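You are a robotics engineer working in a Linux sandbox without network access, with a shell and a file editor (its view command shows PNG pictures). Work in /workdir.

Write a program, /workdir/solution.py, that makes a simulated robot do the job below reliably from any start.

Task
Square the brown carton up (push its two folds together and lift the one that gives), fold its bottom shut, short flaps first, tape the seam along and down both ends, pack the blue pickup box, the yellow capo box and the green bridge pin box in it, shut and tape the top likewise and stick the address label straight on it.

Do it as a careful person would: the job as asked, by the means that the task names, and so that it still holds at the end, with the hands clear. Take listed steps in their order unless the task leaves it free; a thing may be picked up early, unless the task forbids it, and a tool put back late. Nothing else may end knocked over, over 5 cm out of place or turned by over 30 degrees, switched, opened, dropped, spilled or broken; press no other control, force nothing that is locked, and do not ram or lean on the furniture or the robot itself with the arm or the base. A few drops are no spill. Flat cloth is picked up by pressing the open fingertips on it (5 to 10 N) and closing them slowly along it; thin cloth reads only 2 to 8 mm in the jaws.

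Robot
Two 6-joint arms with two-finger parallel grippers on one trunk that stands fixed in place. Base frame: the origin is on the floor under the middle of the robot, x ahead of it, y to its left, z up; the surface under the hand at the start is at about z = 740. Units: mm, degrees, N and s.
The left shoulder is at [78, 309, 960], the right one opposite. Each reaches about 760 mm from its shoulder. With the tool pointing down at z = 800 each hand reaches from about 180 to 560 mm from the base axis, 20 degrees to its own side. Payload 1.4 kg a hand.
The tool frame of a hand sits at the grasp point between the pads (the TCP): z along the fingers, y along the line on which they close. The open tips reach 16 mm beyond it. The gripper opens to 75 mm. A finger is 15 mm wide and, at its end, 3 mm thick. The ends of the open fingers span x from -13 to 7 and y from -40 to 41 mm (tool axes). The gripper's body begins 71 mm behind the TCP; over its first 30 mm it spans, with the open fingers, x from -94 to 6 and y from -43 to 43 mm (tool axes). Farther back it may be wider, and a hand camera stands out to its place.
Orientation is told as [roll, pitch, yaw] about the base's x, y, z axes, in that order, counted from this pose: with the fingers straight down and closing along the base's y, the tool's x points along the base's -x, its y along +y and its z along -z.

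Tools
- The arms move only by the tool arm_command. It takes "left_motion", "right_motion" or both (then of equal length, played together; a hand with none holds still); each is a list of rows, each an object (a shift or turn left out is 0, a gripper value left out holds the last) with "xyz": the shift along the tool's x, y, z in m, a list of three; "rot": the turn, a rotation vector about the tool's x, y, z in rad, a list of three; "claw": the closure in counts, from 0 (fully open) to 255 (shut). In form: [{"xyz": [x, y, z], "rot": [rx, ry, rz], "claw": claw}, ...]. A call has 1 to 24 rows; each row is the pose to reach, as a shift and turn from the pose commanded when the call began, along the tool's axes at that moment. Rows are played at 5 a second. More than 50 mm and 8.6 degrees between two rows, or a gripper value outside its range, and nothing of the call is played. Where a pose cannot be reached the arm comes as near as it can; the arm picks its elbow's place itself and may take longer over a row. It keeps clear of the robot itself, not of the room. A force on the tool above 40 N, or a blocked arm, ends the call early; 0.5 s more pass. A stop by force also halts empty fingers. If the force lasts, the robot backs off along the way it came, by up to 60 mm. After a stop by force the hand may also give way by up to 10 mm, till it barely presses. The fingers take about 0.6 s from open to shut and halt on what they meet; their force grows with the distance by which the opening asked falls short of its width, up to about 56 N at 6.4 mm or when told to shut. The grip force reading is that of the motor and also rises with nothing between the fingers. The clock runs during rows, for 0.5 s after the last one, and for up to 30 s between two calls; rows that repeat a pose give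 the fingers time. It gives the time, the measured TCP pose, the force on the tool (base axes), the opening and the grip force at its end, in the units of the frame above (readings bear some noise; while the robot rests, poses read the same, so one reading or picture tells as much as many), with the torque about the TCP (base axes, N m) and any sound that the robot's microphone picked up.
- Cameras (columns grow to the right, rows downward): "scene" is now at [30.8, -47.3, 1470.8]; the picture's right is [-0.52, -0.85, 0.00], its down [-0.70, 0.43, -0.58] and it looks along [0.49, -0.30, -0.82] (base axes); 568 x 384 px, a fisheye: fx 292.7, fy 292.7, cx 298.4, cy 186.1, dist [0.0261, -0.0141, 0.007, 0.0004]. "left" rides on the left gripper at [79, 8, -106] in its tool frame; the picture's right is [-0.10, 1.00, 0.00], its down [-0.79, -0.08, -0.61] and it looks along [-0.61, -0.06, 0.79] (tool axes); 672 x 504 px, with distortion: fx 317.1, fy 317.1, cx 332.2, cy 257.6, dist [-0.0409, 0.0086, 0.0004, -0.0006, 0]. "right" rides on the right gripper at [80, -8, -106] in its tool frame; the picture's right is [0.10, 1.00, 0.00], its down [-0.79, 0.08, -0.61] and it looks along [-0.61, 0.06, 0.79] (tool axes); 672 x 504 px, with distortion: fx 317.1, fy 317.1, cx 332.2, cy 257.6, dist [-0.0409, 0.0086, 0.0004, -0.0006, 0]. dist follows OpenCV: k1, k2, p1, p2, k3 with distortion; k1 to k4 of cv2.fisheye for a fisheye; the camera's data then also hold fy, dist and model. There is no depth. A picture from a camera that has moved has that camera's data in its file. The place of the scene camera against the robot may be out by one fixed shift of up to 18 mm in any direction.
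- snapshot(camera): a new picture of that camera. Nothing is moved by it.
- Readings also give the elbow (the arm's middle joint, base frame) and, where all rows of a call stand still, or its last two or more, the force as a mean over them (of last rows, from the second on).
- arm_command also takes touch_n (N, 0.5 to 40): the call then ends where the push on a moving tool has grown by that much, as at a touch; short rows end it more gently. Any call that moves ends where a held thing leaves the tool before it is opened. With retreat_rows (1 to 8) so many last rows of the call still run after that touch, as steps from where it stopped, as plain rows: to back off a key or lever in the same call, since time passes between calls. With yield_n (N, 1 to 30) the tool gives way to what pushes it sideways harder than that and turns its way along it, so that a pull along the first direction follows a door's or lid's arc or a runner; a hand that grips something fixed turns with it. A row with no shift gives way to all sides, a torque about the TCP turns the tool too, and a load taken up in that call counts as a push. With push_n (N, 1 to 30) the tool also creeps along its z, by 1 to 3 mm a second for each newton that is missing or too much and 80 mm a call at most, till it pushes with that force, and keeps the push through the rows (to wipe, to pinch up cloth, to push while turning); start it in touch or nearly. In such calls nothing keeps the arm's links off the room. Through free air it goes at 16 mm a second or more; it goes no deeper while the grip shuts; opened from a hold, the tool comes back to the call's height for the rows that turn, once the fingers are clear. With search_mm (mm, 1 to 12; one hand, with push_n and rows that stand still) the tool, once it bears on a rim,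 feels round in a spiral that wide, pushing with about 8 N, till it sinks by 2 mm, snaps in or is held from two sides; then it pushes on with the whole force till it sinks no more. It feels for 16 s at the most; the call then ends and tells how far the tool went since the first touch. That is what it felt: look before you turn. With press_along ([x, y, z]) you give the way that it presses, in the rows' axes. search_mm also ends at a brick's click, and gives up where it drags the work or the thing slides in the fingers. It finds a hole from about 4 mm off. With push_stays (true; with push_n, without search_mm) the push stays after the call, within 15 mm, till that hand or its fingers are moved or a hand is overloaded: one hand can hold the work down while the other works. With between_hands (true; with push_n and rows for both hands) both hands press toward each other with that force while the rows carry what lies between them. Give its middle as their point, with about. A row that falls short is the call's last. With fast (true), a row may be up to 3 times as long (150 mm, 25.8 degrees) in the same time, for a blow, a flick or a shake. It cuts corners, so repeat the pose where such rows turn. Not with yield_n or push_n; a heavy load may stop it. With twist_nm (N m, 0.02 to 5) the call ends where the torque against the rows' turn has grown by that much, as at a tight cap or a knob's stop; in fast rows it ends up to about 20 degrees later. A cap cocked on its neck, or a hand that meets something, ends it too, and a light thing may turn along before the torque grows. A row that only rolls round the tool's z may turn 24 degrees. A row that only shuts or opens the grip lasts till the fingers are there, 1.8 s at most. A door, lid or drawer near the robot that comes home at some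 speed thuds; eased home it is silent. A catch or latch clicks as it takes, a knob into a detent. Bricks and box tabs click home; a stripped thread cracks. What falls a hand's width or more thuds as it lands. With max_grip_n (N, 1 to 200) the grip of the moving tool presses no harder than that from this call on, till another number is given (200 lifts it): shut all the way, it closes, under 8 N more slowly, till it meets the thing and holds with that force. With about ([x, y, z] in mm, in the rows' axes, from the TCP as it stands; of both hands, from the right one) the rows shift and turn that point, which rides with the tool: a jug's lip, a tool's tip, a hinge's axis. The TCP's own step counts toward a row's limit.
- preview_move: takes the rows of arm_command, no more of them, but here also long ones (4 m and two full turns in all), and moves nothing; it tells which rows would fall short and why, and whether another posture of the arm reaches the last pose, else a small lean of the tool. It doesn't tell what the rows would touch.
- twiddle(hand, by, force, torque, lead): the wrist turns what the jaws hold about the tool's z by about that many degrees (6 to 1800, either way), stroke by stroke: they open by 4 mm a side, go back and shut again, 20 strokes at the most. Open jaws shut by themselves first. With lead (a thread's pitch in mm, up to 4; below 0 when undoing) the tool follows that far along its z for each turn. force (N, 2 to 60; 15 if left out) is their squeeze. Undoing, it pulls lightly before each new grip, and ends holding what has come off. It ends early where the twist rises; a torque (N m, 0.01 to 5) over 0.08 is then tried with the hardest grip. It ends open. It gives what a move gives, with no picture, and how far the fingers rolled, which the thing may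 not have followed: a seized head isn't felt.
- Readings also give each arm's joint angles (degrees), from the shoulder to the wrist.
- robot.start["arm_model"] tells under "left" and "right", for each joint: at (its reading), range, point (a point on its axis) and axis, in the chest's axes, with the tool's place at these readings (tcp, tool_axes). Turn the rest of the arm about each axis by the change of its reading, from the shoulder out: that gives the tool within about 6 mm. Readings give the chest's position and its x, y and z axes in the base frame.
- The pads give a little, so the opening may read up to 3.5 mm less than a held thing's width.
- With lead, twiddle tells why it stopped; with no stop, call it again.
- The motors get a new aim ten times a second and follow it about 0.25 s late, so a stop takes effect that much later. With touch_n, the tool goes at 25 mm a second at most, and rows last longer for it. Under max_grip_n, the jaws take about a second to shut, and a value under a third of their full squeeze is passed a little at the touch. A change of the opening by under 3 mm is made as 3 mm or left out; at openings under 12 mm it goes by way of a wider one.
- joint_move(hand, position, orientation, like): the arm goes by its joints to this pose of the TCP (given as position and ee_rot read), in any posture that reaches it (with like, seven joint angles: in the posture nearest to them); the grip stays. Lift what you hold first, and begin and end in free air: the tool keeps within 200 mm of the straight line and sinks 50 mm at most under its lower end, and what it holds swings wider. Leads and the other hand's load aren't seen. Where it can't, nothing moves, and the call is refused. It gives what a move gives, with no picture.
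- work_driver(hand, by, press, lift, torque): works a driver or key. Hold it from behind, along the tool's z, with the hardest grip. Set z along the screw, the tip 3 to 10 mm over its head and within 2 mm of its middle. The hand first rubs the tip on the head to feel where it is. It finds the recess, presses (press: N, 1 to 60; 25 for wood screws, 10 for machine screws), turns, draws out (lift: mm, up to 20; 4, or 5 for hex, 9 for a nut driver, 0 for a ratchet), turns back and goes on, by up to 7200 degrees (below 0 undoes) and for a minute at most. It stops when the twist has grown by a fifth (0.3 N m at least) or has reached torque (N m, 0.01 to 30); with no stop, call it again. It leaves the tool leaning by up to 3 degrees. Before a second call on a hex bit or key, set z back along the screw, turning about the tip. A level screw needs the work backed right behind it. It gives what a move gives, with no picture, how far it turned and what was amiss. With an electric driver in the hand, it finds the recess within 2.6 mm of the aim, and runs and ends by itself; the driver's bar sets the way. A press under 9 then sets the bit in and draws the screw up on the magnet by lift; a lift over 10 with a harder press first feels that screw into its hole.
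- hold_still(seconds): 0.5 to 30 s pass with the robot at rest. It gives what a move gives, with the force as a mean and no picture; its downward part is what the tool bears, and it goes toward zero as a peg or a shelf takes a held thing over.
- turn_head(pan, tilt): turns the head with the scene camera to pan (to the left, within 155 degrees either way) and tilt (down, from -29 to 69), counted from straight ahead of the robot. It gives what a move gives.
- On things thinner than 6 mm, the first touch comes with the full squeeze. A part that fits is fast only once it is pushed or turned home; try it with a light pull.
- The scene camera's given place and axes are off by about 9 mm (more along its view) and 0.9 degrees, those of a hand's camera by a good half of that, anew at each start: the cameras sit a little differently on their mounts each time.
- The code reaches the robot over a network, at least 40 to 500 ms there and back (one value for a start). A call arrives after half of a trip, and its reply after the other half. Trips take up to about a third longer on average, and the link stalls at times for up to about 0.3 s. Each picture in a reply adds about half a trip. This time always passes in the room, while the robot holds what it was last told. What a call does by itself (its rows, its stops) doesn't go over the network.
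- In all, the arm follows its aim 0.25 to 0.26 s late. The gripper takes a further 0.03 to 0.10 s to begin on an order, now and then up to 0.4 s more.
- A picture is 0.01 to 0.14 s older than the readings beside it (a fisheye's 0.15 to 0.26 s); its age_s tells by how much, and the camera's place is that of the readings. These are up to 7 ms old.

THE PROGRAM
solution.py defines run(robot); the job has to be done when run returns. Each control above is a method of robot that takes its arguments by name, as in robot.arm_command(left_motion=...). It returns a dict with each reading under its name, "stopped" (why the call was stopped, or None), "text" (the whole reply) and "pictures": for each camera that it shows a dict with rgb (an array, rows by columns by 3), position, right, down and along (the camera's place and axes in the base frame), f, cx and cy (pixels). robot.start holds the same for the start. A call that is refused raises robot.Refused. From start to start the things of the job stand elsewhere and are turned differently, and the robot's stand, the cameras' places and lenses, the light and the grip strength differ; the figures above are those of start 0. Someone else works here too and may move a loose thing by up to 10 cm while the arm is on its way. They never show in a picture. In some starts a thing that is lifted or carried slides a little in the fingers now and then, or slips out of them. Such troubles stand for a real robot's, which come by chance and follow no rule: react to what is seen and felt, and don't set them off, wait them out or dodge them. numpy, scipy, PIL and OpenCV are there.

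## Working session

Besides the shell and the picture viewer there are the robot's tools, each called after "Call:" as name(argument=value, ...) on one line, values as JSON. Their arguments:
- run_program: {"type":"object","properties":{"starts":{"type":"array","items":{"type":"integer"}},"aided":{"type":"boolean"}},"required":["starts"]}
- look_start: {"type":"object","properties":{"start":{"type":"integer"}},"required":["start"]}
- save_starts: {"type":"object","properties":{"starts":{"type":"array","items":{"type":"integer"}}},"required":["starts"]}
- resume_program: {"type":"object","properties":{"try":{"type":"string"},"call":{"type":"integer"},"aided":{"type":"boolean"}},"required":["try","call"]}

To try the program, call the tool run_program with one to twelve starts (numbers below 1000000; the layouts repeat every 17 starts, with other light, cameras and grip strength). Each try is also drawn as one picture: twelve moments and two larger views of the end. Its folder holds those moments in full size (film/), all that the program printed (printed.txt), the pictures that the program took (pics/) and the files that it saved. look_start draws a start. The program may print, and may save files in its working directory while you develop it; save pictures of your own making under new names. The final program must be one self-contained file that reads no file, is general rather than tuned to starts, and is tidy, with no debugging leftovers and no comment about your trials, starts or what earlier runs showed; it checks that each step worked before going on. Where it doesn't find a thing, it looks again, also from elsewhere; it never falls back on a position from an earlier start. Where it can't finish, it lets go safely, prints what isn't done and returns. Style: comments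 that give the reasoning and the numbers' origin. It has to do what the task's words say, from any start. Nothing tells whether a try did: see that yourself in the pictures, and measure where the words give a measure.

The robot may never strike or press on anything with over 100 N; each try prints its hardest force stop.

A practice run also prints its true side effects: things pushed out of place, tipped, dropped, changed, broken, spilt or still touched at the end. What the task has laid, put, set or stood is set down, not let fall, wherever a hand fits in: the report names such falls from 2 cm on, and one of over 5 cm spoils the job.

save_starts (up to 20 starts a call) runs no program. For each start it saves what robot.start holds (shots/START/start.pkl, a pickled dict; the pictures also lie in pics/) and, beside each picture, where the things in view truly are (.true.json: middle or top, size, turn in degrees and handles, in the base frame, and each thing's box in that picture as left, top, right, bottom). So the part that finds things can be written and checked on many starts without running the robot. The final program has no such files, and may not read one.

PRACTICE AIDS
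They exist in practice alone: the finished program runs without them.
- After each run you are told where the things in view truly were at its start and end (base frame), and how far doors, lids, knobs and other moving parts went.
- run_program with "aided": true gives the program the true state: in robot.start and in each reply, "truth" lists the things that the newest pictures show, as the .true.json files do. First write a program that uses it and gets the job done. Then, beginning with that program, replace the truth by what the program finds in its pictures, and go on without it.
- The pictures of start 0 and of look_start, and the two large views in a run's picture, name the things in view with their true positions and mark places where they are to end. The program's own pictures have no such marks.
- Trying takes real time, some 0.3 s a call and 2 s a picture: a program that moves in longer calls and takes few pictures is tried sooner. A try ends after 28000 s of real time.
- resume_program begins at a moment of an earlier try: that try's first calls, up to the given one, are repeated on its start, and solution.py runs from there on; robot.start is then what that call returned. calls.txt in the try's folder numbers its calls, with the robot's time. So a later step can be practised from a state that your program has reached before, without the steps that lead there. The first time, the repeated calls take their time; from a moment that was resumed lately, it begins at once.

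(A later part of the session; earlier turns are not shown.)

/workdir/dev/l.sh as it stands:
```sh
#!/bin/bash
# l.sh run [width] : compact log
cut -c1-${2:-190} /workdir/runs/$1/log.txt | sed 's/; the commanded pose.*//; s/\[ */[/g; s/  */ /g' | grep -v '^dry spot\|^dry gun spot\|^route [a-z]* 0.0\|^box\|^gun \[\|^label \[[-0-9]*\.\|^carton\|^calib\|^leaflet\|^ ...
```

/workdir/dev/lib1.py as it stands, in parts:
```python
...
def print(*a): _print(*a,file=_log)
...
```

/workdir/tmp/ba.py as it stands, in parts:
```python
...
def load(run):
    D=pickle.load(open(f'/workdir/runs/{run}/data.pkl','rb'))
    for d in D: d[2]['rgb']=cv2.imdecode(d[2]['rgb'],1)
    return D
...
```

```bash
cd /workdir; cat src/e_bench.py src/i_run.py
```

```text
# ------------------------------------------------------- the robot at its bench

STATION = 816.0     # from the station's left border to its right one


def stowed(arm):
    """A pose beside the trunk, from which the arm hides nothing of the table."""
    return Pose([90, -560 * arm.side, 950], rpy(0, 0, -120 if arm.side > 0 else 85))


def lookout(arm):
    """A pose from which a hand's camera sees the carton from its side, and the head's camera sees past the arm."""
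    sight = ((200, -460, 1070), (430, -260, 930), -20) if arm.side > 0 else ((200, 220, 1120), (430, -160, 880), -60)
    return aimed(*sight, arm)


def leaning(toward, by, camera):
    """Tool axes with the fingers leaning from straight down, and the camera on the given side."""
    return axes(sind(by) * unit(toward) - cosd(by) * Z, np.asarray(camera, float))


def touching(spot, inward, R):
    """The pose at which the foremost edge of the shut fingertips meets a face at this spot."""
    return tip_at(spot - (abs(inward @ R[:, :2]) @ [7.5, 3]) * inward, R)


class Bench:
    """What is known of the things on the table, the looks that keep it true, and moves that keep clear of them."""

    def __init__(self, robot):
        self.body = Body(robot)
        self.left, self.right = self.body.arms
        self.carton = self.expected = None      # as last seen, and as the step under way is to leave it
        self.taped = set()                      # its ends that are
        self.boxes, self.packed = {}, {}        # the boxes on the table; those in the carton, in its axes
        self.gun = self.gun_home = self.held = None     # held: the gun's pose in the right hand, while it is there
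        self.label = self.feeder = self.leaflet = None
        self.front = self.border = None         # x of the table's edge, y of the station's left border

    def other(self, arm):
        return self.left if arm is self.right else self.right

    def shape(self, arm, width=None):
        return Shape(arm, arm.width if width is None else width, arm.load)

    def things(self, without=()):
        """Blocks for all that stands in the station, other than the carton and what is in it."""
        blocks = [box for name, box in self.boxes.items() if name not in without]
        blocks += [block for name, block in (("feeder", self.feeder), ("leaflet", self.leaflet)) if block and name not in without]
        return blocks + (gun_blocks(self.gun) if self.gun and not self.held and "gun" not in without else [])

    def neighbours(self):
        """Blocks for the stations on both sides: low things from just beyond the borders, and leaflets like ours."""
        sides = ((self.border, 1), (self.border - STATION, -1))
        return ([Block([self.front + 300, y + 230 * out, TABLE + 25], np.eye(3), [600, 400, 50]) for y, out in sides] +
                [Block([self.leaflet.p[0], y + 280 * out, self.leaflet.p[2]], rot_z(-90) @ rot_x(-27), [500, 60, 297]) for y, out in sides])

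    def around(self, carton=None, without=(), other=None):
        """The obstacles: the things, the carton (as it is, or as given) and maybe another arm."""
        return Obstacles(self.things(without) + self.neighbours() + (carton or self.carton).blocks(without), other)

    # ---------------------------------------------------------------- moving

    def travel(self, goals, widths=None, exact=True):
        """Takes arms by free ways to their goals, one after the other."""
        for arm, goal in goals.items():
            other = self.other(arm)
            shape = self.shape(arm, max((widths or {}).get(arm, 0), arm.width))
            for refuge, idle in ((lookout, other in list(goals)[1:]), (stowed, max(other.goal.apart(lookout(other))) < 3)):
                if idle and Obstacles([], (self.shape(other), other.goal)).spare(shape, goal) < (-3 if refuge is lookout else 25):
                    self.travel({other: refuge(other)}, exact=False)
            if max(arm.goal.apart(goal)) > 3 or widths:
                arm.trim = np.zeros(6)
                rows = route(shape, self.around(other=(self.shape(other), other.goal)), arm.goal, goal)
                self.body.play({arm: rows + rows[-1:]}, widths)
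        if exact:
            self.body.settle(*goals)

    def approach(self, poses, widths, recheck=None):
        """Brings hands just short of a thing, looks whether it is still there, and corrects them by what is seen.

        poses is a function that gives each hand's pose from what is known at the time.
        """
        self.travel(poses(), widths, exact=False)
        (recheck or self.recheck_carton)(self.glance(*poses()))
        self.body.move(poses(), speed=60)
        self.body.settle(*poses())

    def seize(self, arm, what, least, most, **options):
        """Shuts the jaws, and makes sure by their opening that the thing is between them."""
        self.body.grip({arm: 0}, **options)
        if arm.width > most:
            self.body.grip({arm: 0})
        DEV.note('seize', what, arm.width, self.body.reply[arm.name + '_grip_force'])  #dev
        if not least <= arm.width <= most:
            raise Trouble(f"the {arm.name} hand has no proper hold of the {what}")

    # ---------------------------------------------------------------- looking

    def glance(self, *arms):
        return [self.body.look(name) for name in ("scene", *(arm.name for arm in arms))]

    def look_from(self, arm, eyes, target):
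        """A list with a picture of the target from the first of the eyes that the hand's camera gets to, or an empty one."""
        other = self.other(arm)
        shape, around = self.shape(arm), self.around(other=(self.shape(other), other.goal))
        for eye, roll in itertools.product(eyes, (0, 30, -30, 60, -60)):
            pose = aimed(eye, target, roll, arm)
            if arm.room(pose) > 6 and around.spare(shape, pose) > 20:
                self.travel({arm: pose}, exact=False)
                return [self.body.look(arm.name)]
        return []

    def survey(self):
        """Calibrates the arms and cameras, and finds everything."""
        body = self.body
        body.take(body.robot.turn_head(pan=-15, tilt=55))
        body.play({arm: arm.swing(arm.goal, stowed(arm)) for arm in body.arms})
        views = [body.look("scene")]
        for arm in body.arms:
            for sight in SURVEY[arm.name]:
                pose = aimed(*sight, arm)
                body.play({arm: arm.swing(arm.goal, pose) + [pose]})
                views.append(body.look(arm.name))
            body.play({arm: arm.swing(arm.goal, stowed(arm))})
        spots = calibrate(body, views)
        self.carton = Carton([400, -150, TABLE + CARD], rot_z(-90), 2)
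        self.update(views, guess=True)
        # The pictures alone leave the height of it all open by some millimetres; the table settles it.
        heights = [box.p[2] - box.half[2] for box in self.boxes.values()] + [self.carton.lowest - 1]
        error = (np.median(heights) - TABLE) * Z
        body.head = (body.head[0] - error @ views[0].given.R, body.head[1])
        for arm in body.arms:
            arm.shift = arm.shift - error
            arm.goal = arm.pose
        for view in views:
            view.p = view.p - error
        self.update(views)
        self.leaflet = find_leaflet(spots - error, views)
        self.front, self.border = find_station(views, self.things())
        DEV.surveyed(self, error)  #dev

    def update(self, views, guess=False):
        """Finds all things anew. Those that don't show are taken to be where they were. Tells if the carton showed."""
        carton = find_carton(views, [like for like in (self.carton, self.expected) if like], self.taped, self.things(), guess)
        self.carton, self.expected = carton or self.carton, None if carton else self.expected
        walls = self.carton.blocks()
        for name in BOXES:
            if name not in self.packed:
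                box = find_box(views, name, walls + self.things([name]), self.boxes.get(name))
                self.boxes.update({name: box} if box else {})
        self.gun = find_gun(views, walls + self.things(["gun"]), self.gun) or self.gun
        self.gun_home = self.gun_home or self.gun
        if self.label or not self.feeder:
            self.label = find_label(views, walls + self.things(["feeder"]), self.label) or self.label
            self.feeder = self.label and feeder_under(self.label)
        return bool(carton)

    def watch(self, thoroughly=False):
        """Steps back and looks at the station from three sides; if that won't do, from more."""
        self.travel({arm: lookout(arm) for arm in self.body.arms}, exact=False)
        self.body.pin_down()
        views = self.glance(*self.body.arms)
        if thoroughly or not self.update(views):
            for arm, eyes, target in ((self.left, ((330, 160, 1130), (280, 200, 1130)), (500, 20, 760)),
                                      (self.right, ((350, -480, 1120), (300, -450, 1130)), (480, -440, 760))):
                views += self.look_from(arm, eyes, target)
                self.travel({arm: lookout(arm)}, exact=False)
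            if not self.update(views):
                raise Trouble("the carton is not to be seen")
        DEV.watched(self, 'watch')  #dev
        return views

    def recheck_carton(self, views, strict=True):
        """Corrects the carton's place by pictures from close by."""
        hand = self.right.pose
        carried = gun_blocks(Pose(hand.p + hand.R @ self.held.p, hand.R @ self.held.R)) if self.held else []
        carton, share = fit_carton(views, self.carton, self.taped, self.things() + carried, 6)
        shift = np.linalg.norm(carton.middle - self.carton.middle)
        DEV.note('recheck', round(share, 2), carton.middle - self.carton.middle)  #dev
        if share > SURE - 0.1 and shift < 22:
            self.carton = carton
        elif strict:
            raise Trouble("the carton is not where it was")
        DEV.watched(self, 'close')  #dev

    def spot(self, carton, ys, yaws, hardship=lambda carton: 0, without=()):
        """A free place for the standing carton, near to where the arms work best.

        ys and yaws give that place at 350, 410 and 470 mm from the robot.
        """
        things, places = self.things(["leaflet", *without]), []
        for x, shift, twist in itertools.product(range(345, 500, 12), range(-45, 61, 15), (0, -8, 8)):
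            y, yaw = (np.interp(x, (350, 410, 470), values) for values in (ys, yaws))
            places.append((abs(x - 415) / 150 + max(0, 362 - x) / 20 + abs(shift) / 70 + abs(twist) / 20, x, y + shift, yaw + twist))
        best = (np.inf, None)
        for cost, *place in sorted(places):
            if cost < best[0]:
                there = carton.placed(*place)
                cost += max(0, self.front - 5 - min(there.wall(side).skin()[:, 0].min() for side in there.SIDES)) / 12
            if cost < best[0]:
                cost += max(0, 14 - room_between(there.blocks(), [self.leaflet])) / 5 + max(0, 40 - room_between(there.blocks(), things)) / 35
            if cost < best[0]:
                best = min(best, (cost + hardship(there), there), key=lambda found: found[0])
        DEV.note('dry spot', round(best[0], 2), brief(best[1], False))  #dev
        return best[1]


# --------------------------------------------------------------------- the job

class Job(Packer):
    """Chooses each step by what it sees, so that one that failed comes up again."""

    def __init__(self, robot):
        super().__init__(robot)
        self.tries, self.labelled = collections.Counter(), False

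    def parking(self, which):
        name = f"move the gun for the {which}"
        if self.tries[name] < 3:
            goal = self.gun_spot()
            yield name, gun_apart(self.gun, goal) > (20, 35, 50)[self.tries[name]] or self.gun_room(self.gun) < 2, lambda: self.shift_gun(goal)

    def closing(self, end):
        """The steps that shut and tape an end: the name of each, whether it is due, and how to do it."""
        carton, which = self.carton, "top" if end > 0 else "bottom"
        angles = {side: carton.flaps[side, end] for side in carton.SIDES}

        def placing(work, goal):
            name = f"place the carton for {work}"
            return name, self.tries[name] < 2 and off_place(carton, goal) > 35, lambda: self.slide(goal)

        yield from self.parking(which)
        if max(angles["front"], angles["back"]) < 30:
            for arm in (self.right, self.left):
                yield f"fold the {arm.name} {which} flap", angles[arm.name] < 66, lambda: self.fold_short(arm)
            for side in ("left", "right"):      # below 80 degrees, a short flap jams the long ones
                name = f"crease the {side} {which} flap"
                yield name, angles[side] < (180, 82, 76, 76, 76)[self.tries[name]], lambda: self.crease(side)
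        for side in (carton.far_side, carton.near_side):
            name = f"fold the {side} {which} flap"
            if angles[side] < (41, 35, 30, 30, 30)[self.tries[name]]:
                yield placing(f"its long {which} flaps", self.spot_for_long_flaps(carton))
                yield name, True, lambda: self.fold_long(side)
        yield placing(f"taping its {which}", self.spot(carton, *FOR_TAPE))
        yield f"tape the {which}", True, self.tape

    def steps(self):
        """All steps that are left, in their order."""
        carton = self.carton
        if not self.taped:
            if carton.roll == LYING:
                yield from self.parking("bottom")
                name = "square the carton up"
                yield name, carton.square < (74 if self.tries[name] < 2 else 55), self.square_up
                yield "stand the carton up", True, lambda: self.stand_up(self.tries["stand the carton up"] < 3)
            yield "turn the bottom up", carton.roll != BOTTOM_UP, lambda: self.tip_over(BOTTOM_UP)
            yield from self.closing(-1)
        if 1 not in self.taped:
            yield f"turn the carton from {carton.roll} degrees", carton.roll != UPRIGHT, lambda: self.tip_over(UPRIGHT)
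            for name in BOXES:
                yield "pack the " + name, name not in self.packed, lambda: self.pack(name, self.tries["pack the " + name] < 2)
                if len(self.packed) == 1 and self.tries["make room"] < 3:
                    yield "make room", self.behind_seam(self.contents()[name])[1] > -19, lambda: self.shove(name)
            yield from self.closing(1)
        yield "stick the label on", not self.labelled, self.stick_label
        if gun_apart(self.gun, self.gun_home) > 25:
            goal = self.spot(carton, *FOR_SHORT_FLAPS)
            name = "make room for the gun"
            yield name, self.tries[name] < 2 and room_between(carton.blocks(), gun_blocks(self.gun_home)) < 35, lambda: self.slide(goal)
            yield "put the gun back", True, lambda: self.shift_gun(self.gun_home)

    def let_go(self):
        """After a step was broken off: slackens the arms, backs them off, and sets down what they carry."""
        body = self.body
        for arm in body.arms:
            if arm.load is not None and arm.width < 12:     # it has slipped out
                arm.load, arm.weight, self.held = None, 0.0, None if arm is self.right else self.held
        body.move({arm: arm.pose for arm in body.arms})
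        for arm in body.arms:
            if arm.load is None:
                body.grip({arm: max(arm.width + 12, 20)}, max_grip_n=200)
            shape, around = self.shape(arm), self.around()
            ways = [arm.goal.shifted(50 * unit(up * Z - back * arm.goal.R[:, 2])) for up, back in ((0.3, 1), (1, 1), (1, 0))]
            ways = [way for way in ways if arm.room(way) > 0]
            if ways and around.spare(shape, arm.goal) < 15:
                body.move({arm: max(ways, key=lambda way: around.spare(shape, way))}, speed=50)
        for arm in body.arms:
            if arm.load is None:
                self.travel({arm: lookout(arm)}, exact=False)
        for arm in body.arms:
            if self.held and arm is self.right:
                self.put_gun_down()
            elif arm.load is not None:
                self.travel({arm: self.carried[2].shifted(55 * Z)})
                self.put(arm, self.carried[2], 55 * Z)

    def work(self):
        """Does the job. Returns the step that it gave up on, if any."""
        shaken = False
        while True:
            try:
                if shaken:
                    self.let_go()
                self.watch(thoroughly=shaken)
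                name, step = next(((name, step) for name, due, step in self.steps() if due), (None, None))
                if not name or self.tries[name] >= 4:
                    return name
                self.tries[name] += 1
                DEV.step(self, name)  #dev
                shaken = False
                step()
                if self.expected:
                    self.carton, self.expected = self.expected, self.carton
            except (Trouble, self.body.robot.Refused) as trouble:
                print(f"{trouble}; letting go and looking again")
                DEV.note(DEV.n, 'TROUBLE', trouble)  #dev
                shaken += 1
                if shaken > 4:
                    return "get its hands free"
```

```bash
cd /workdir; cat src/c_plan.py; sed -n 1,75p bak/src_091/f_carton.py
```

```text
# ------------------------------------------------------ keeping clear of things

class Block:
    """A box-shaped piece of the room."""

    def __init__(self, centre, R, size):
        self.p, self.R, self.half = np.array(centre, float), R, np.array(size, float) / 2

    def at(self, x=0.0, y=0.0, z=0.0):
        return self.p + self.R @ [x, y, z]

    def skin(self):
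        """Its corners, and the middles of its edges and faces."""
        return self.p + (np.sign(BALL) * self.half) @ self.R.T


ROOM = [Block([600, 0, TABLE - 200], np.eye(3), [2000, 3000, 400]),     # the table's plane
        Block([20, 0, 790], np.eye(3), [254, 760, 204]),                # the deck that bears the arms
        Block([0, 0, 1000], np.eye(3), [90, 150, 1000])]                # the head's mast
DECK = ROOM[1]
LENS = 20       # the radius of a hand's camera


def hand_shape(width):
    """Balls (x, y, z, radius) in the tool frame that stand for the fingers, palm, motor and camera."""
    balls = []
    for side in (1, -1):
        end, root = finger_points(width, side).reshape(2, 4, 3)
        for t in (0, 0.15, 0.33, 0.55, 0.78, 1):
            corners = end + t * (root - end)
            balls += [[*p, 0] for p in corners]
            if t > 0.3:
                balls += [[*(corners[0] + corners[2]) / 2, 0], [*(corners[1] + corners[3]) / 2, 0]]
    balls += [[x, y, -82, 14] for x in (-82, -44, -6) for y in (-33, 0, 33)]
    balls += [[-44, 0, z, 34] for z in (-115, -140)] + [[5, 0, -140, 10], [30, 0, -132, 10], [55, 0, -124, 10], [84, 0, -116, LENS]]
    return np.array(balls, float)


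class Shape:
    """An arm with its hand at one opening and what it carries (balls in the tool frame)."""

    def __init__(self, arm, width, load=None):
        self.arm, self.balls = arm, hand_shape(width)
        # The fingertips may touch; farther back, more room is wanted, up to 12 mm.
        self.want = np.clip(0.2 * (TIP - self.balls[:, 2]) - 3, -3, 12)
        if load is not None:
            self.balls, self.want = np.vstack([self.balls, load]), np.r_[self.want, np.zeros(len(load))]

    def spheres(self, pose, as_told=False):
        """Middles, radii and wanted room of the balls of the hand, its load, the wrist and the forearm.

        as_told gives them as the robot itself reckons them: at the commanded pose, and uncalibrated.
        """
        q = self.arm.joints_for(pose)
        if as_told:
            joints, along, pose = self.arm.chain(q + self.arm.wind_up(pose, q))
        else:
            joints, along, _ = self.arm.chain(q + self.arm.offset)
            joints = joints + self.arm.shift
        elbow, wrist, swivel = joints[2:5]
        back = -self.arm.side * along[4]        # the side on which the swivel's motor stands out
        reach = unit(wrist - elbow)
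        tube = turn(np.degrees(np.arctan2(FOREARM[2], FOREARM[0])) * along[3]) @ reach
        limb = [[*swivel, 36], [*swivel + 45 * back, 36], [*swivel + 72 * back, 38], [*wrist, 40],
                [*(wrist + swivel) / 2 + 25 * back, 36], [*elbow, 44]]
        limb += [[*wrist - mm * tube, 35] for mm in (45, 90, 135, 180, 225)]
        limb = np.array(limb)
        return (np.vstack([pose.p + self.balls[:, :3] @ pose.R.T, limb[:, :3]]), np.r_[self.balls[:, 3], limb[:, 3]],
                np.r_[self.want, [5] * len(limb)])


class Obstacles:
    """Blocks to keep clear of, and the other arm: its shape, followed by one or more poses."""

    def __init__(self, blocks, other=None):
        self.p, self.R, self.half = stacked(ROOM + list(blocks))
        self.other = other and {told: [np.concatenate(part) for part in zip(*(other[0].spheres(pose, told) for pose in other[1:]))]
                                for told in (False, True)}

    def gaps(self, points, which=slice(None)):
        """How far each point is from each block (the table comes first); below 0 within."""
        out = abs((points - self.p[which, None]) @ self.R[which]) - self.half[which, None]
        return np.linalg.norm(np.maximum(out, 0), axis=2) + np.minimum(out.max(2), 0)

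    def spare(self, shape, pose):
        """Millimetres of room beyond what is wanted, where it is least."""
        points, radii, want = shape.spheres(pose)
        gap = self.gaps(points).min(0)
        # The robot itself keeps its commanded poses off its deck, the camera by a wider margin...
        told = shape.spheres(pose, True)[0]
        gap = np.minimum(gap, self.gaps(told, slice(1, 2))[0] + want - np.where(radii == LENS, 28, 12))
        if self.other:
            middles, sizes, _ = self.other[False]
            gap = np.minimum(gap, (cdist(points, middles) - sizes).min(1) - 6)
            # ...and the commanded wrists and forearms (the big balls) about 4 cm from the other arm.
            middles, sizes, _ = self.other[True]
            between = cdist(told, middles) - sizes - 40 + want[:, None]
            gap = np.minimum(gap, np.where(np.maximum(radii[:, None], sizes) > 34, between, np.inf).min(1))
        return (gap - radii - want).min()


def room_between(some, others):
    """The least distance between two sets of blocks, as far as their skin points tell."""
    return min(Obstacles(a).gaps(np.vstack([block.skin() for block in b]), slice(len(ROOM), None)).min()
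               for a, b in ((some, others), (others, some)))


def ease(shape, stations, at_least=-np.inf):
    """How well an arm does at (pose, obstacles) stations: below 0 it can't, and 1 is ample."""
    worst = 1.0
    for pose, obstacles in stations:
        room = shape.arm.room(pose)
        worst = min(worst, room / 12, room / 2)
        if worst > at_least:
            # Since the fingertips touch, 3 mm to spare is the most that a working pose can have.
            worst = min(worst, obstacles.spare(shape, pose) / 6 + 0.6)
        if worst <= at_least:
            break
    return worst


def best_of(options, what, least=-0.5):
    """Of (cost, shape, stations, answer) options, the answer whose ease less its cost is greatest."""
    score, best, its_ease = -np.inf, None, -np.inf
    for cost, shape, stations, answer in sorted(options, key=lambda option: option[0]):
        if 1 - cost <= score:
            break
        found = ease(shape, stations, score + cost)
        if found - cost > score:
            score, best, its_ease = found - cost, answer, found
            DEV.best = shape, stations, answer  #dev
    DEV.chose(what, its_ease, score)  #dev
    if its_ease < least:
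        raise Unreachable(f"no way to {what}")
    return best


def route(shape, obstacles, first, last):
    """Rows for a free way between two poses: the shortest clear one over up to two stops."""
    arm, chance = shape.arm, np.random.default_rng(0)
    a, b = arm.joints_for(first), arm.joints_for(last)
    ends = [min(obstacles.spare(shape, pose), 14) - 1 for pose in (first, last)]

    def stop(end, t, wide):
        """A posture near one end, or on the way, and higher up."""
        pose = arm.pose_at(a + t * (b - a)) if end is None else end
        lift = chance.uniform(0, 1.5) * Z - chance.uniform(0, 1) * pose.R[:, 2] + chance.normal(0, 0.3, 3)
        q = arm.joints_for(pose.shifted(wide * lift))
        if (q > JOINT_HIGH + 25).all():
            q = arm.joints_for(pose) + chance.normal(0, 12, 6) - [0, 15, 0, 15, 0, 0]
        return np.clip(q + chance.normal(0, wide / 25, 6), JOINT_LOW + 8, JOINT_HIGH - 8)

    ways = [[a, b]]
    for wide in np.repeat([50, 90, 140, 200], 25):
        ways += [[a, stop(None, chance.uniform(0.2, 0.8), wide), b], [a, stop(first, 0, wide), stop(last, 1, wide), b]]
    ways.sort(key=lambda way: np.linalg.norm(np.diff(way, axis=0) * [2, 2, 2, 1, 1, 0.5], axis=1).sum())
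    best = (-np.inf, None)
    for way in ways:
        poses = [first] + [Pose(at.p, at.R, last.force, last.moment) for at in map(arm.pose_at, way[1:-1])] + [last]
        rows, worst = [row for p, q in zip(poses, poses[1:]) for row in arm.swing(p, q)], 0.0
        for row in rows[len(rows) // 2:] + rows[:len(rows) // 2]:
            # Near its ends a way can't have more room than they have.
            want = min(14, *(end + (0.15 - min(end, 0) / 60) * np.linalg.norm(row.p - pose.p)
                             for end, pose in zip(ends, (first, last))))
            worst = min(worst, obstacles.spare(shape, row) - want)
            if worst <= best[0]:
                break
        if worst > best[0]:
            best = (worst, rows)
        if worst == 0:
            break
    DEV.note('route', arm.name, round(best[0], 1), len(best[1]), np.round(ends), [round(obstacles.spare(shape, r)) for r in best[1]] if min(ends) < -6 else '')  #dev
    if best[0] < -22:
        raise Trouble(f"no free way for the {arm.name} arm")
    return best[1]


# ------------------------------------------------------ work on the carton

# Where the carton stands for each kind of work: the ys and yaws for Bench.spot. Elsewhere a wrist comes
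# to its limit, or an arm too near the other one.
FOR_SHORT_FLAPS = (-180, -165, -130), (-88, -88, -86)
FOR_LONG_FLAPS = (-260, -240, -210), (-90, -88, -84)
FOR_PACKING = (-225, -225, -215), (-82, -82, -82)
FOR_TAPE = (-215, -215, -215), (-70, -60, -54)
SLANTS = (22, 15, 8, 0, -8)


def pinching(arm, flap, end, slant, along, depth, back=0):
    """The pose at which a hand holds a long flap: coming from its own side, slanted to the flap's edge."""
    inward, u = -end * flap.R[:, 1], flap.R[:, 0] * arm.side * np.sign(flap.R[1, 0])
    return Pose(flap.p - (along + 10 * back) * u + (depth - FLAP / 2 - back * (depth + 22)) * inward,
                axes(cosd(slant) * u + sind(slant) * inward, cosd(slant) * inward - sind(slant) * u))


def by_corner(arm, carton, side, angle, force, back, slant):
    """The pose at which a hand holds an upper long flap by its corner, and presses down 64 mm inside the wall."""
    end, wall = carton.upper_end, carton.wall(side)
    pose = pinching(arm, carton.flap(side, end, angle), end, slant, LONG / 2 - 14 + 42 * back, 12)
    return pose.pushing(-force * Z, pose.p + (64 - (pose.p - wall.p) @ wall.R[:, 2]) * wall.R[:, 2])


def off_place(carton, goal):
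    """How far the carton is from the goal, in mm; a degree counts as three."""
    return max(np.linalg.norm((carton.middle - goal.middle)[:2]), 3 * abs(yaw_of(carton.R) - yaw_of(goal.R)))


class Folder(Bench):
    """The steps that square, turn and fold the carton."""

    @property
    def weight(self):
        """Of the carton with what is in it (N)."""
        return 1.0 + 1.3 * len(self.packed)

    def square_up(self):
        """Pushes the folds together, lifts the right one, and bends it far over: a crease gives back 50 degrees."""
        body, left, right = self.body, self.left, self.right
        u, start = self.carton.R[:, 0], max(2, min(self.carton.square, 80))

        def at(angle):
            """The carton on its way up; it is pushed to the right to make room for the left hand."""
            return Carton(self.carton.p + 85 * u * np.clip((angle - 88) / 4, 0, 1), self.carton.R, angle)

        def hold(angle, force, y, roll, R):
            # The left fingers lean toward the carton, so that only their lowest edge meets the fold:
            # on the upper layer, a push would hold the carton shut.
            late, raised = np.clip((angle - 88) / 4, 0, 1), np.clip((angle - 65) / 20, 0, 1)
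            tip = at(angle).at(-LONG / 2 - 4 - 2 * raised, y, 3 - CARD + 18 * raised)
            down = np.clip((60 - angle) / 3, 0, 7) * (force > 0)
            return tip_at(tip, R @ rpy(-roll - late * (57 - roll), 0, 0)).pushing(force * u - down * Z, tip)

        def lead(angle, force, y, R):
            # The fold lies against the side of the right fingers, 18 mm up, where they are 10 mm from
            # their middle; from 110 degrees on, their tip bears on the wall.
            depth = np.clip(angle / 5, 4, 18)
            out = CARD + 3 + depth * max(0.385, -cosd(angle) / sind(angle))
            tip = at(angle).at(LONG / 2 + WIDE * cosd(angle) + out, y, WIDE * sind(angle) - depth)
            along = unit(at(angle).at(-LONG / 2, y) - tip) - np.clip((angle - 100) / 50, 0, 1) * Z
            return tip_at(tip, R).pushing(force * unit(along), tip)

        near = {a: self.around(at(a)) for a in (2, 46, 88, 92, 135)}
        options = []
        for y, roll, pitch, yaw in itertools.product((0, -25, 25, -42, 42), (43, 37, 31), (0, 10, 20), (0, 12, -12)):
            way = (y, roll, self.carton.R @ rot_z(90 + yaw) @ rot_y(-pitch))
            stations = [(hold(2, 0, *way).shifted(-8 * u + 30 * Z), near[2]), (hold(2, 30, *way), near[88]),
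                        (hold(92, 6, *way), near[92])]
            options.append((abs(y) / 300 + pitch / 100 + abs(yaw) / 100 + (43 - roll) / 40,
                            self.shape(left, 0), stations, way))
        by_left = best_of(options, "hold the left fold")
```

```bash
cd /workdir; grep -n -A14 "def finger_points" src/*.py; sed -n 75,135p bak/src_091/f_carton.py; cat dev/devlib.py
```

```text
src/b_view.py:5:def finger_points(width, side):
src/b_view.py-6-    """Corners of one finger in the tool frame: a wedge from its thin end to its root."""
src/b_view.py-7-    return np.array([[x, side * (width / 2 + y), z]
src/b_view.py-8-                     for z, xs, ys in ((TIP, (-8, 7), (0, 3)), (-62, (-80, 7), (0, 33)))
src/b_view.py-9-                     for x in xs for y in ys])
src/b_view.py-10-
src/b_view.py-11-
src/b_view.py-12-PALM = np.array(list(itertools.product((-94, 10), (-48, 48), (-95, -62))), float)
src/b_view.py-13-BALL = np.array([unit(v) for v in itertools.product((-1, 0, 1), repeat=3) if any(v)])
src/b_view.py-14-
src/b_view.py-15-# Hue, its tolerance, and the saturations at which a colour sets in, is full, and fades again. They are
src/b_view.py-16-# measured in the plane of log(red / green) and log(blue / green); sheen bleaches, and shade deepens them.
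src/b_view.py-17-PAINTS = {"card": (-55, 17, (0.12, 0.24, 1.1, 1.5)), "red": (-8, 22, (0.25, 0.45, 3, 4)),
src/b_view.py-18-          "yellow": (-80, 14, (0.4, 0.6, 3, 4)), "green": (-146, 28, (0.12, 0.25, 3, 4)),
src/b_view.py-19-          "blue": (124, 14, (0.1, 0.22, 3, 4)), "blue mat": (146, 11, (0.1, 0.22, 3, 4))}
        by_left = best_of(options, "hold the left fold")
        options = []
        for pitch, yaw in itertools.product((0, 15, 28, -12), (0, 15, -15)):
            way = (by_left[0], self.carton.R @ rot_z(90 + yaw) @ rpy(0, -pitch, 0))
            stations = [(lead(a, f, *way), near[a]) for a, f in ((2, 30), (46, 10), (88, 5), (92, 5), (135, 8))]
            options.append((abs(pitch) / 100 + abs(yaw) / 100, self.shape(right, 0), stations, way))
        by_right = best_of(options, "lead the right fold")

        def beside(up):
            return {left: hold(start, 0, *by_left).shifted(-8 * u + up * Z), right: lead(start, 0, *by_right).shifted(10 * u + up * Z)}

        def push(*steps):
            """Goes through (angle, force) steps, each but the first with the number of rows that it takes."""
            rows = [row for a, b in zip(steps, steps[1:]) for row in np.linspace(a[:2], b[:2], b[2] + 1)[1:]]
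            body.play({left: [hold(a, f * (0.7 if a > 40 else 1), *by_left) for a, f in rows],
                       right: [lead(a, f, *by_right) for a, f in rows]})

        def span():
            return np.linalg.norm(np.subtract(*(arm.pose.p + TIP * arm.pose.R[:, 2] for arm in body.arms)))

        self.approach(lambda: beside(30), {left: 0, right: 0})
        self.expected = at(92).folded(85)
        body.move(beside(3), speed=30)
        body.settle(left, right, within=2)
        # The left fingers are planted on the table first, lest they pass over the thin fold.
        body.move({left: hold(start, 0, *by_left).shifted(-6 * u - 2 * Z).pushing(-5 * Z)}, speed=15)
        body.move({right: lead(start, 2, *by_right)}, speed=15)
        if start < 30:
            push((start, 2), (start, 10, 4), (start + 9, 13, 5), (start + 9, 13, 2))
            flat_span = span()
            for force in (28, 33, 36) if start < 12 else ():    # it takes 18 to 26 N to get the folds off dead centre
                push((11, 13), (13, force, 7), (13, force, 2), (24, 18, 4), (36, 13, 5), (36, 13, 1))
                DEV.note(force, round(span() - flat_span, 1))  #dev
                if span() < flat_span - 11:     # open to 36 degrees, the folds are 17 mm nearer
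                    break
                push((36, 13), (11, 13, 9))
            else:
                if start < 12:
                    raise Trouble("the carton does not open")
        push((max(start, 36), 13 if start < 30 else 3), (max(start, 54), 6, 6), (88, 3, 12), (92, 3, 9), (120, 4, 10),
             (137, 6, 7), (137, 10, 4), (132, 3, 4), (92, 0, 10))
        body.move({left: left.goal.shifted(-25 * u + 15 * Z), right: right.goal.shifted(40 * u + 10 * Z)}, speed=60)

    # ---------------------------------------------------------------- turning

    def slide(self, goal):
        """Moves the carton over the table between the fingertips, low down, where they don't skew it."""
        body, sense = self.body, np.sign(turn_of(goal.R @ self.carton.R.T)[2])
        way = self.carton.way_to(goal, 12)
        near = [(carton, self.around(carton)) for carton in way[::4]]

        def press(arm, carton, gap, lean, aside, follow, spin):
            wall = carton.wall(arm.name)
            spot = wall.at(z=-CARD / 2) + wall.R[:, :2] @ (-np.round(wall.R[2, :2]) * (wall.half[:2] - 32))
            spot = spot + 32 * sense * arm.side * np.cross(Z, carton.R[:, 0])       # off the middle, to turn it
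            u = rot_z(aside) @ (follow * carton.R[:, 0] + (1 - follow) * way[6].R[:, 0])
            return touching(spot, wall.R[:, 2], leaning(-arm.side * u, lean, np.cross(u, Z)) @ rot_z(spin)).shifted(-gap * wall.R[:, 2])

        hows = {}
        for arm in body.arms:
            shape = self.shape(arm, 0)


import os, time, warnings, base64, traceback
warnings.simplefilter('ignore')
np.set_printoptions(precision=1, suppress=True, linewidth=200)
def I(v): return '[' + ' '.join(f'{x:.0f}' for x in np.round(v) + 0) + ']'
def brief(m, flaps=True):
    return f"{I(m.middle)} y{yaw_of(m.R):.0f} r{m.roll} sq{m.square:.0f} " + ' '.join(f"{k[0][0].upper()}{'BT'[k[1] > 0]}{v:.0f}" for k, v in m.flaps.items() if abs(v) > 2.5 and flaps)
class Dev:
    """development hooks: logging, state saving for resume"""
    def __init__(s):
        s.f = open('log.txt', 'w', buffering=1) if os.path.exists('.link') else None
        s.tr = open('trace.txt', 'w', buffering=1) if s.f else None
        s.n = 0; s.truth = {}; s.states = {}; s.t0 = time.time(); s.gauge = None; s.job = None; s.seen = None; s.stop_at = None; s.aided = False; s.want = False
    def note(s, *a): print(*a, file=s.f)
    def hook(s, robot):
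        dev = s
        class Proxy:
            start = robot.start; Refused = robot.Refused
            def __getattr__(p, name):
                def g(**kw):
                    dev.n += 1; r = getattr(robot, name)(**kw); dev.eat(r); return r
                return g
        s.eat(robot.start); return Proxy()
    def eat(s, r):
        for t in r.get('truth') or []: s.truth[t['name']] = dict(t, n=s.n); s.aided = True
    def moved(s, b, paths):
        r = b.reply
        if s.f: print(s.n, *[f"{a.name[0]} tip {I(a.goal.p + TIP * a.goal.R[:, 2])} err {I(a.pose.p + TIP * a.pose.R[:, 2] - a.goal.p - TIP * a.goal.R[:, 2])} {a.pose.apart(a.goal)[1]:.0f}d want {I(a.goal.force)} F {I(a.force_at(a.pose.p + TIP * a.pose.R[:, 2]))} w{a.width:.0f} |" for a in paths], file=s.tr)
        if r['stopped']: s.note(s.n, 'STOP', r['stopped'][:110])
        extra = [l for l in r['text'].split('\n') if any(w in l for w in ('thud', 'short', 'clear of', 'snap'))]
        if extra: s.note(s.n, 'TEXT', extra)
    def pack(s, job):
        b = job.body; robot, reply = b.robot, b.reply; b.robot = None; b.reply = {k: v for k, v in reply.items() if k not in ('pictures', 'truth')}
        try: return dumps(dict(job=job, gauge=s.gauge, seen=s.seen))
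        finally: b.robot, b.reply = robot, reply
    def step(s, job, name):
        s.note(f'== {s.n} {name} #{job.tries[name]} ({time.time() - s.t0:.0f} s)')
        job.tries[name] -= 1; s.states[s.n] = (name, s.pack(job)); job.tries[name] += 1
        if s.f: pickle.dump(s.states, open('states.pkl', 'wb'))
        if s.stop_at and s.stop_at(job, name): raise SystemExit
    def looked(s, b, cam, r):
        c = r['pictures'][cam]; k = 1 if cam == 'scene' else -1
        cv2.imwrite(f'v{s.n:04d}{cam[0]}.jpg', c['rgb'][::k, ::k, ::-1], [1, 90])
        d = dict(c); d['rgb'] = cv2.imencode('.png', c['rgb'])[1]
        pickle.dump(dict(n=s.n, cam=cam, pic=d, truth=r.get('truth'), state=s.pack(s.job)), open(f'q{s.n:04d}.pkl', 'wb'))
    def chose(s, what, e, score):
        if e == -np.inf: return s.note('choose', what, 'NONE')
        shape, st, ans = s.best; txt = ''
        if e < 0.3:
            k = int(np.argmin([ease(shape, [x]) for x in st])); txt = f'station {k}/{len(st)} ' + why(st[k][1], shape, st[k][0])
        s.note('choose', what, round(e, 2), [x for x in ans if np.isscalar(x)] if isinstance(ans, tuple) else ans, txt)
    def surveyed(s, job, error):
        s.note('survey dz', error[2].round(1), 'front', job.front, 'border', job.border, 'leaflet', I(job.leaflet.p), 'gun', job.gun and I(job.gun.p), 'label', job.label and I(job.label.p), list(job.boxes))
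        if not s.aided: return
        pairs = [(b.p, s.truth[k]['centre']) for k, b in job.boxes.items() if k in s.truth] + [(job.carton.wall('front').p, s.truth['brown carton']['centre'])]
        if job.gun and 'red tape gun' in s.truth: pairs.append((job.gun.p + job.gun.R @ [-141.5, 50.3, 1], s.truth['red tape gun']['centre']))
        a, t = np.array(pairs, float).transpose(1, 0, 2); a0, t0 = a.mean(0), t.mean(0); a, t = a - a0, t - t0
        R = rot_z(atan2d((t[:, 0] * a[:, 1] - t[:, 1] * a[:, 0]).sum(), (t[:, :2] * a[:, :2]).sum())); s.gauge = (R, (a0 - R @ t0) * [1, 1, 0])
        s.note('gauge', (a0 - t0).round(1), round(yaw_of(R), 2), 'res', abs(a - t @ R.T).max(0).round(1))
    def at(s, p): return s.gauge[0] @ np.array(p, float) + s.gauge[1]
    def true_carton(s, like):
        """the carton as the truth has it, in the calibration's frame"""
        fresh = {k[13:]: t for k, t in s.truth.items() if k.startswith('brown carton') and t['n'] >= s.n - 2}
        if len(fresh) < 3: return None
        old = s.seen or like
        a = next((t['now'] if k != 'back wall' else 180 - t['now'] for k, t in fresh.items() if k.endswith('wall')), old.square)
        flaps = {**old.flaps, **{(k.split()[0], 1 if 'top' in k else -1): t['now'] for k, t in fresh.items() if k.endswith('flap')}}
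        def res(x, R):
            m = Carton(x[:3], turn(x[3:]) @ R, a, flaps)
            r = [(m.wall(k.split()[0] if k else 'front') if not k.endswith('flap') else m.flap(k.split()[0], 1 if 'top' in k else -1)).p - s.at(t['centre']) for k, t in fresh.items() if k != 'inside']
            return np.r_[np.ravel(r), x[3:] * 1e-3]
        f, R = min(((least_squares(res, np.r_[c.p, 0, 0, 0], args=(c.R,)), c.R) for c in (like, old)), key=lambda r: r[0].cost)
        m = s.seen = Carton(f.x[:3], turn(f.x[3:]) @ R, a, flaps); m.fresh = [k for k in fresh if k.endswith('flap')]; return m
    def watched(s, job, what, arm=None):
        if arm: return s.note('     ', s.n, what, *[f'{a.name[0]} err {I(a.pose.p - a.goal.p)} F {I(a.force_at(a.pose.p + TIP * a.pose.R[:, 2]))}' for a in job.body.arms if a is arm or a.goal.force.any()])
        c = job.carton; txt = ''
        if s.gauge:
            def off(name, p):
                t = s.truth.get(name); return I(p - s.at(t['centre'])) if t and t['n'] >= s.n - 2 else None
            if what in ('watch', 'close'):
                m = s.true_carton(c)
                if m:
                    bad = [f"{k[0][0].upper()}{'BT'[k[1] > 0]}{v:.0f}" for k, v in m.flaps.items() if abs(v - c.flaps[k]) > 5 and f"{k[0]} {'top' if k[1] > 0 else 'bottom'} flap" in m.fresh]
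                    txt = f'| err {I(c.middle - m.middle)} {I(turn_of(c.R @ m.R.T))} sq{c.square - m.square:.0f} ' + ('TRUE ' + ' '.join(bad) if bad else '')
            elif what == 'gun': txt = f"gun err {off('red tape gun', job.gun.p + job.gun.R @ [-141.5, 50.3, 1])}"
            elif what == 'label': txt = f"label err {off('address label', job.label.p)}"
            elif what in job.boxes or what in job.packed:
                t = s.truth.get(what); txt = f'err {off(what, {**job.boxes, **job.contents()}[what].p)}'
                if what in job.packed and t: txt += f" in carton {I((s.at(t['centre']) - c.middle) @ c.R)} yaw {t['yaw'] - yaw_of(c.R):.0f} tilt {t['tilt']} age {s.n - t['n']}"
        s.note('  ', s.n, what, brief(c) if what in ('watch', 'close') else '', txt)
    def rolled(s, job, step):
        R = job.right; e = (R.pose.p + R.pose.R @ job.held.p - R.goal.p - R.goal.R @ job.held.p); w = job.carton.way
        s.note('     ', s.n, 'roll', I(step), 'err', I([e @ w, e @ np.cross(w, Z), e[2]]), 'w', R.width, 'L', I(job.left.pose.p - job.left.goal.p), len(job.body.heard))
    def in_hand(s, job, what):
        job.glance(job.right) if what != 'label' else job.glance(job.left, job.right)
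        t = s.truth.get('red tape gun'); R = job.right.pose
        if what == 'label' or not s.gauge or not t or t['n'] < s.n - 1: return s.note('  ', s.n, 'in hand', what, s.truth.get('address label') if what == 'label' else '')
        G = Pose(R.p + R.R @ job.held.p, R.R @ job.held.R)
        s.note('  ', s.n, 'in hand', what, 'centre', I((s.at(t['centre']) - G.p) @ G.R - [-141.5, 50.3, 1]), 'handle', I((s.at(t['handles'][0]) - G.p) @ G.R - [-235, 32, 1]), 'tilt', t['tilt'], round(np.degrees(np.arccos(G.R[2, 2]))), 'w', job.right.width)
def dumps(o):
    import io
    class P(pickle.Pickler):
        def reducer_override(p, x):
            if type(x).__name__ in ('Job', 'Body', 'Arm', 'Pose', 'Block', 'Carton'): return dict, (), None, None, iter([('__class', type(x).__name__), *x.__dict__.items()])
            return NotImplemented
    f = io.BytesIO(); P(f).dump(o); return f.getvalue()
def loads(b):
    done = {}
    def conv(x):
        if id(x) in done: return done[id(x)]
        if isinstance(x, dict) and '__class' in x:
            o = done[id(x)] = object.__new__(globals()[x['__class']]); o.__dict__.update({k: conv(v) for k, v in x.items() if k != '__class'}); return o
        if type(x) is dict: return {k: conv(v) for k, v in x.items()}
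        if type(x) in (list, tuple): return type(x)(map(conv, x))
        return x
    raw = pickle.loads(b); return conv(raw)
def why(obs,shape,pose):
    points, radii, want = shape.spheres(pose)
    gap = obs.gaps(points)-radii-want
    b,k=np.unravel_index(gap.argmin(),gap.shape)
    o=f'room {shape.arm.room(pose):.0f} q{I(shape.arm.joints_for(pose))} gap {gap.min():.0f} to {b} {I(obs.p[b])} by {I(shape.balls[k]) if k<len(shape.balls) else k-len(shape.balls)}'
    told=shape.spheres(pose,True)[0]; deck=(obs.gaps(told,slice(1,2))[0]-10-radii).min()
    if deck<5: o+=f' deck {deck:.0f}'
    if obs.other:
        for t in (False,True):
            p=shape.spheres(pose,t)[0]; m,r,_=obs.other[t]; d=cdist(p,m)-r-radii[:,None]
            if t: d=np.where(np.maximum(radii[:,None],r)>34,d-40,999)
            o+=f' other{int(t)} {d.min():.0f}'
    return o
def overlay(scale=2, most=3, pad=25):
    """crops of the last fit: green = matched, red = not; big = rim"""
    outlines, own, ok, sd = DEV.fitted; ims = []; k = 0; order = np.argsort([-len(o.block) for o in outlines])[:most]
    for i, o in enumerate(outlines):
        good = ok[k:k + len(o.block)]; k += len(o.block)
        if i not in order: continue
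        lo = np.maximum(o.pixels.min(0) - pad, 0).astype(int); hi = (o.pixels.max(0) + pad).astype(int)
        im = o.view.rgb[lo[1]:hi[1], lo[0]:hi[0]]; s = min(440 / im.shape[1], 330 / im.shape[0]); im = cv2.resize(im, None, fx=s, fy=s, interpolation=cv2.INTER_CUBIC)
        for p, g, r in zip((o.pixels - lo + .5) * s - .5, good, o.rim): cv2.circle(im, tuple((p * 16).astype(int)), 24 if r else 10, (0, 255, 0) if g else (255, 0, 0), -1, cv2.LINE_AA, 4)
        if o.view.arm: im = im[::-1, ::-1]
        t = np.zeros((330, 440, 3), np.uint8); t[:im.shape[0], :im.shape[1]] = im[:330, :440]; ims.append(t)
    return np.hstack(ims + [np.zeros((330, 440, 3), np.uint8)] * (most - len(ims)))[..., ::-1]
RESUME = None
DEV = Dev()
def dev_job(robot):
    robot = DEV.hook(robot)
    if RESUME:
        d = loads(base64.b64decode(RESUME[1])); job = DEV.job = d['job']; DEV.n, DEV.gauge, DEV.seen = RESUME[0], d['gauge'], d['seen']
        job.body.robot = robot; job.body.take(robot.start)
    else:
        job = DEV.job = Job(robot); job.survey()
    return job
def dev_run(robot, stop_at=None):
    DEV.stop_at = stop_at
    try:
        job = dev_job(robot); left = job.work(); DEV.note('END', left, DEV.n, round(time.time() - DEV.t0), 'clock', job.body.reply['clock']); print('END', left)
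        t = DEV.truth.get('address label')
        if t and DEV.gauge: DEV.note('label', I((DEV.at(t['centre']) - job.carton.middle) @ job.carton.R), 'yaw', t['yaw'] - yaw_of(job.carton.R), t['tilt'], t['size'])
    except SystemExit: DEV.note('END stop')
    except Exception: DEV.note('END crash', traceback.format_exc()); print('crash')
```

```bash
cd /workdir; cat dev/off.py | head -60; cat > tmp/t7.py <<'E'
from off import *
import glob
for run in ('092_start0','092_start1','092_start10','092_start11','091_start0','092_start14'):
    out=[]
    for f in sorted(glob.glob(f'runs/{run}/q*.pkl'))[:60]:
        d=pickle.load(open(f,'rb'))
        t={x['name']:x for x in d['truth'] or []}
        w=[(k[13:17],x['now']) for k,x in t.items() if k.startswith('brown carton') and k.endswith('wall') and 'now' in x]
        if w and d['cam']=='scene': out.append((d['n'],w[0][1], t.get('brown carton',{}).get('centre',[0,0,0])[2]))
    print(run,out[:12])
E
dev/py tmp/t7.py; dev/l.sh 091_start0 170 | head -30
```

```text
# offline helper: from off import *  (library + loaders of saved pictures)
import glob,sys
exec(''.join(open(f).read() for f in sorted(glob.glob('/workdir/src/*.py')))+open('/workdir/dev/devlib.py').read())
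class Fake:
    def __init__(s,reply): s.start=dict(reply,text='')
def recs(run): return [pickle.load(open(f,'rb')) for f in sorted(glob.glob(f'/workdir/runs/{run}/p[0-9]*.pkl'))]
def view_of(d,b=None,cal=False):
    b=b or Body(Fake(d['reply'])); b.take(dict(d['reply'],text=''))
    if cal:
        for a,c in zip(b.arms,d['cal'][0]): a.offset,a.shift,a.camera=c
        b.head=d['cal'][1]
    p=dict(d['pic']); p['rgb']=cv2.imdecode(p['rgb'],1); return View(p,b,d['cam'])
def shot(run,*ns):
    """job (as it was at the first of these snapshots) and views; sets the truth"""
    views=[]; job=None; DEV.truth={}
    for n in ns:
        d=pickle.load(open(glob.glob(f'/workdir/runs/{run}/q{n:04d}.pkl')[0],'rb')); st=loads(d['state']); job=job or st['job']; DEV.gauge=st['gauge']; DEV.seen=st['seen']; DEV.n=n
        DEV.eat(d); p=dict(d['pic']); p['rgb']=cv2.imdecode(p['rgb'],1); views.append(View(p,st['job'].body,d['cam']))
    return job,views
class Dry:
    """a robot that goes exactly where it is told"""
    class Refused(Exception): pass
    def __init__(s,reply):
        s.start=s.r=dict(reply,stopped=None,text='',pictures={}); s.rows=0
        s.pose={h:Pose(reply[h+'_position'],rpy(*reply[h+'_ee_rot'])) for h in('left','right')}
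    def arm_command(s,**k):
        s.r=dict(s.r)
        for h in s.pose:
            if h+'_motion' in k:
                m=k[h+'_motion'][-1]; n=len(k[h+'_motion'])
                if 'claw' in m: s.r[h+'_grip_width']=75*(1-m['claw']/255)
        s.rows+=n; return s.r
def survey(n): return f'030_start{n}' if n in (0,1,2,3,4,5,10,11) else f'064_start{n}'
def layout(n): return pickle.load(open(f'/workdir/runs/{survey(n)}/truth.pkl','rb'))
_cal={}
def surveyed(n):
    """body and calibrated survey views of layout n"""
    if not _cal: [_cal.update(pickle.load(open(f'/workdir/tmp/cal{k}.pkl','rb'))) for k in (0,1)]
    rs=recs(survey(n)); b=Body(Fake(rs[0]['reply'])); views=[view_of(dict(d,cal=_cal[n]['cal']),b,True) for d in rs]
    for v,(p,R) in zip(views,_cal[n]['poses']): v.p,v.R=p,R
    return b,views,_cal[n]['spots']
def make_dry(job):
    """turns a job into one with an ideal robot and ideal sight"""
    job.body.robot=Dry(job.body.reply); job.body.adrift=False
    def moved(b,paths):
        for a in b.arms: a.q=a.joints_for(a.goal)
    def watch(thoroughly=False):
        job.travel({a:lookout(a) for a in job.body.arms},exact=False); job.expected=None; return []
    def seize(arm,what,least,most,**o): job.body.grip({arm:(least+most)/2})
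    def approach(poses,widths,recheck=None): job.travel(poses(),widths,exact=False)
    def look_inside(name,near):
        job.travel({job.right:job.over_carton()},{job.right:0},exact=False); c=job.carton; job.boxes.pop(name,None); job.packed[name]=Block((near.p-c.middle)@c.R,c.R.T@near.R,2*near.half)
    job.packed=dict(job.packed); job.look_inside=look_inside
    DEV.moved=moved; job.watch=watch; job.seize=seize; job.approach=approach; job.glance=lambda *a:[]; job.body.look=lambda c:None; job.body.settle=lambda *a,**k:None
    DEV.in_hand=DEV.watched=DEV.rolled=lambda *a:None; DEV.pack=lambda j:None
    globals().update(tape_shown=lambda *a:[1],shows_inside=lambda *a:True)
    return job
092_start0 [(46, 178.0, 0), (50, 178.0, 742.0), (66, 178.0, 742.0), (71, 2.0, 742.0), (96, 178.0, 742.0), (109, 2.0, 742.0), (141, 178.0, 742.0), (152, 2.0, 742.0), (174, 178.0, 742.0), (187, 2.0, 742.0), (218, 178.0, 742.0)]
092_start1 [(46, 178.0, 742.0), (50, 178.0, 742.0), (59, 178.0, 742.0), (64, 2.0, 742.0), (87, 178.0, 742.0), (98, 2.0, 742.0), (128, 3.0, 742.0), (133, 3.0, 742.0), (158, 172.6, 742.0), (169, 7.4, 742.0), (190, 172.6, 742.0)]
092_start10 [(46, 178.0, 742.0), (50, 178.0, 742.0), (69, 2.0, 742.0), (80, 178.0, 742.0), (91, 2.0, 742.0), (119, 2.0, 742.0), (126, 178.0, 0), (138, 2.0, 0)]
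092_start11 [(46, 178.0, 742.0), (50, 178.0, 742.0), (68, 178.0, 742.0), (73, 2.0, 742.0), (104, 175.2, 742.0), (115, 4.8, 742.0), (141, 173.2, 742.0), (152, 6.8, 742.0), (179, 173.3, 742.0), (190, 6.7, 742.0), (223, 173.1, 742.0)]
091_start0 [(46, 178.0, 0), (53, 2.0, 742.0), (76, 178.0, 742.0), (89, 2.0, 742.0), (115, 178.0, 742.0), (128, 2.0, 742.0), (153, 178.0, 742.0), (166, 2.0, 742.0), (193, 178.0, 742.0)]
092_start14 [(3, 178.0, 0), (46, 178.0, 742.0), (50, 178.0, 742.0), (63, 178.0, 742.0), (68, 2.0, 742.0), (97, 3.6, 742.0), (102, 3.6, 742.0), (123, 96.1, 742.0), (128, 83.9, 742.0), (139, 81.7, 742.0), (143, 98.3, 742.0), (158, 73.0, 866.0)]
survey dz -0.9 front 193.0 border 150.0 leaflet [645 -211 872] gun [621 -632 771] label [571 92 815] ['blue pickup box', 'yellow capo box', 'green bridge pin box']
gauge [0.7 -5. 0.7] -0.49 res [1. 1.8 2.2]
 48 watch [337 -217 749] y-73 r0 sq2 | err [-1 0 2] [0 0 0] sq0 
== 48 square the carton up #1 (97 s)
 55 close [338 -219 746] y-73 r0 sq2 | err [0 -2 0] [0 0 0] sq0 
28 -1.2
33 -1.3
36 -1.4
68 TROUBLE the carton does not open
 84 watch [329 -216 748] y-71 r0 sq2 | err [0 -1 2] [0 0 0] sq0 
== 84 square the carton up #2 (139 s)
 91 close [328 -216 746] y-71 r0 sq2 | err [-2 -1 0] [0 0 0] sq0 
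28 -1.4
33 -1.7
36 -1.5
107 TROUBLE the carton does not open
 123 watch [327 -223 749] y-74 r0 sq2 | err [-1 -1 2] [0 0 0] sq0 
== 123 square the carton up #3 (182 s)
 130 close [328 -224 746] y-74 r0 sq2 | err [0 -2 0] [0 0 0] sq0 
28 -1.6
33 -1.2
36 -1.4
146 TROUBLE the carton does not open
 161 watch [324 -226 748] y-73 r0 sq3 | err [-1 -1 2] [0 0 0] sq1 
== 161 square the carton up #4 (224 s)
 168 close [326 -227 746] y-73 r0 sq3 | err [1 -1 -1] [0 0 0] sq1 
28 -1.7
33 -1.4
36 -1.5
185 TROUBLE the carton does not open
```

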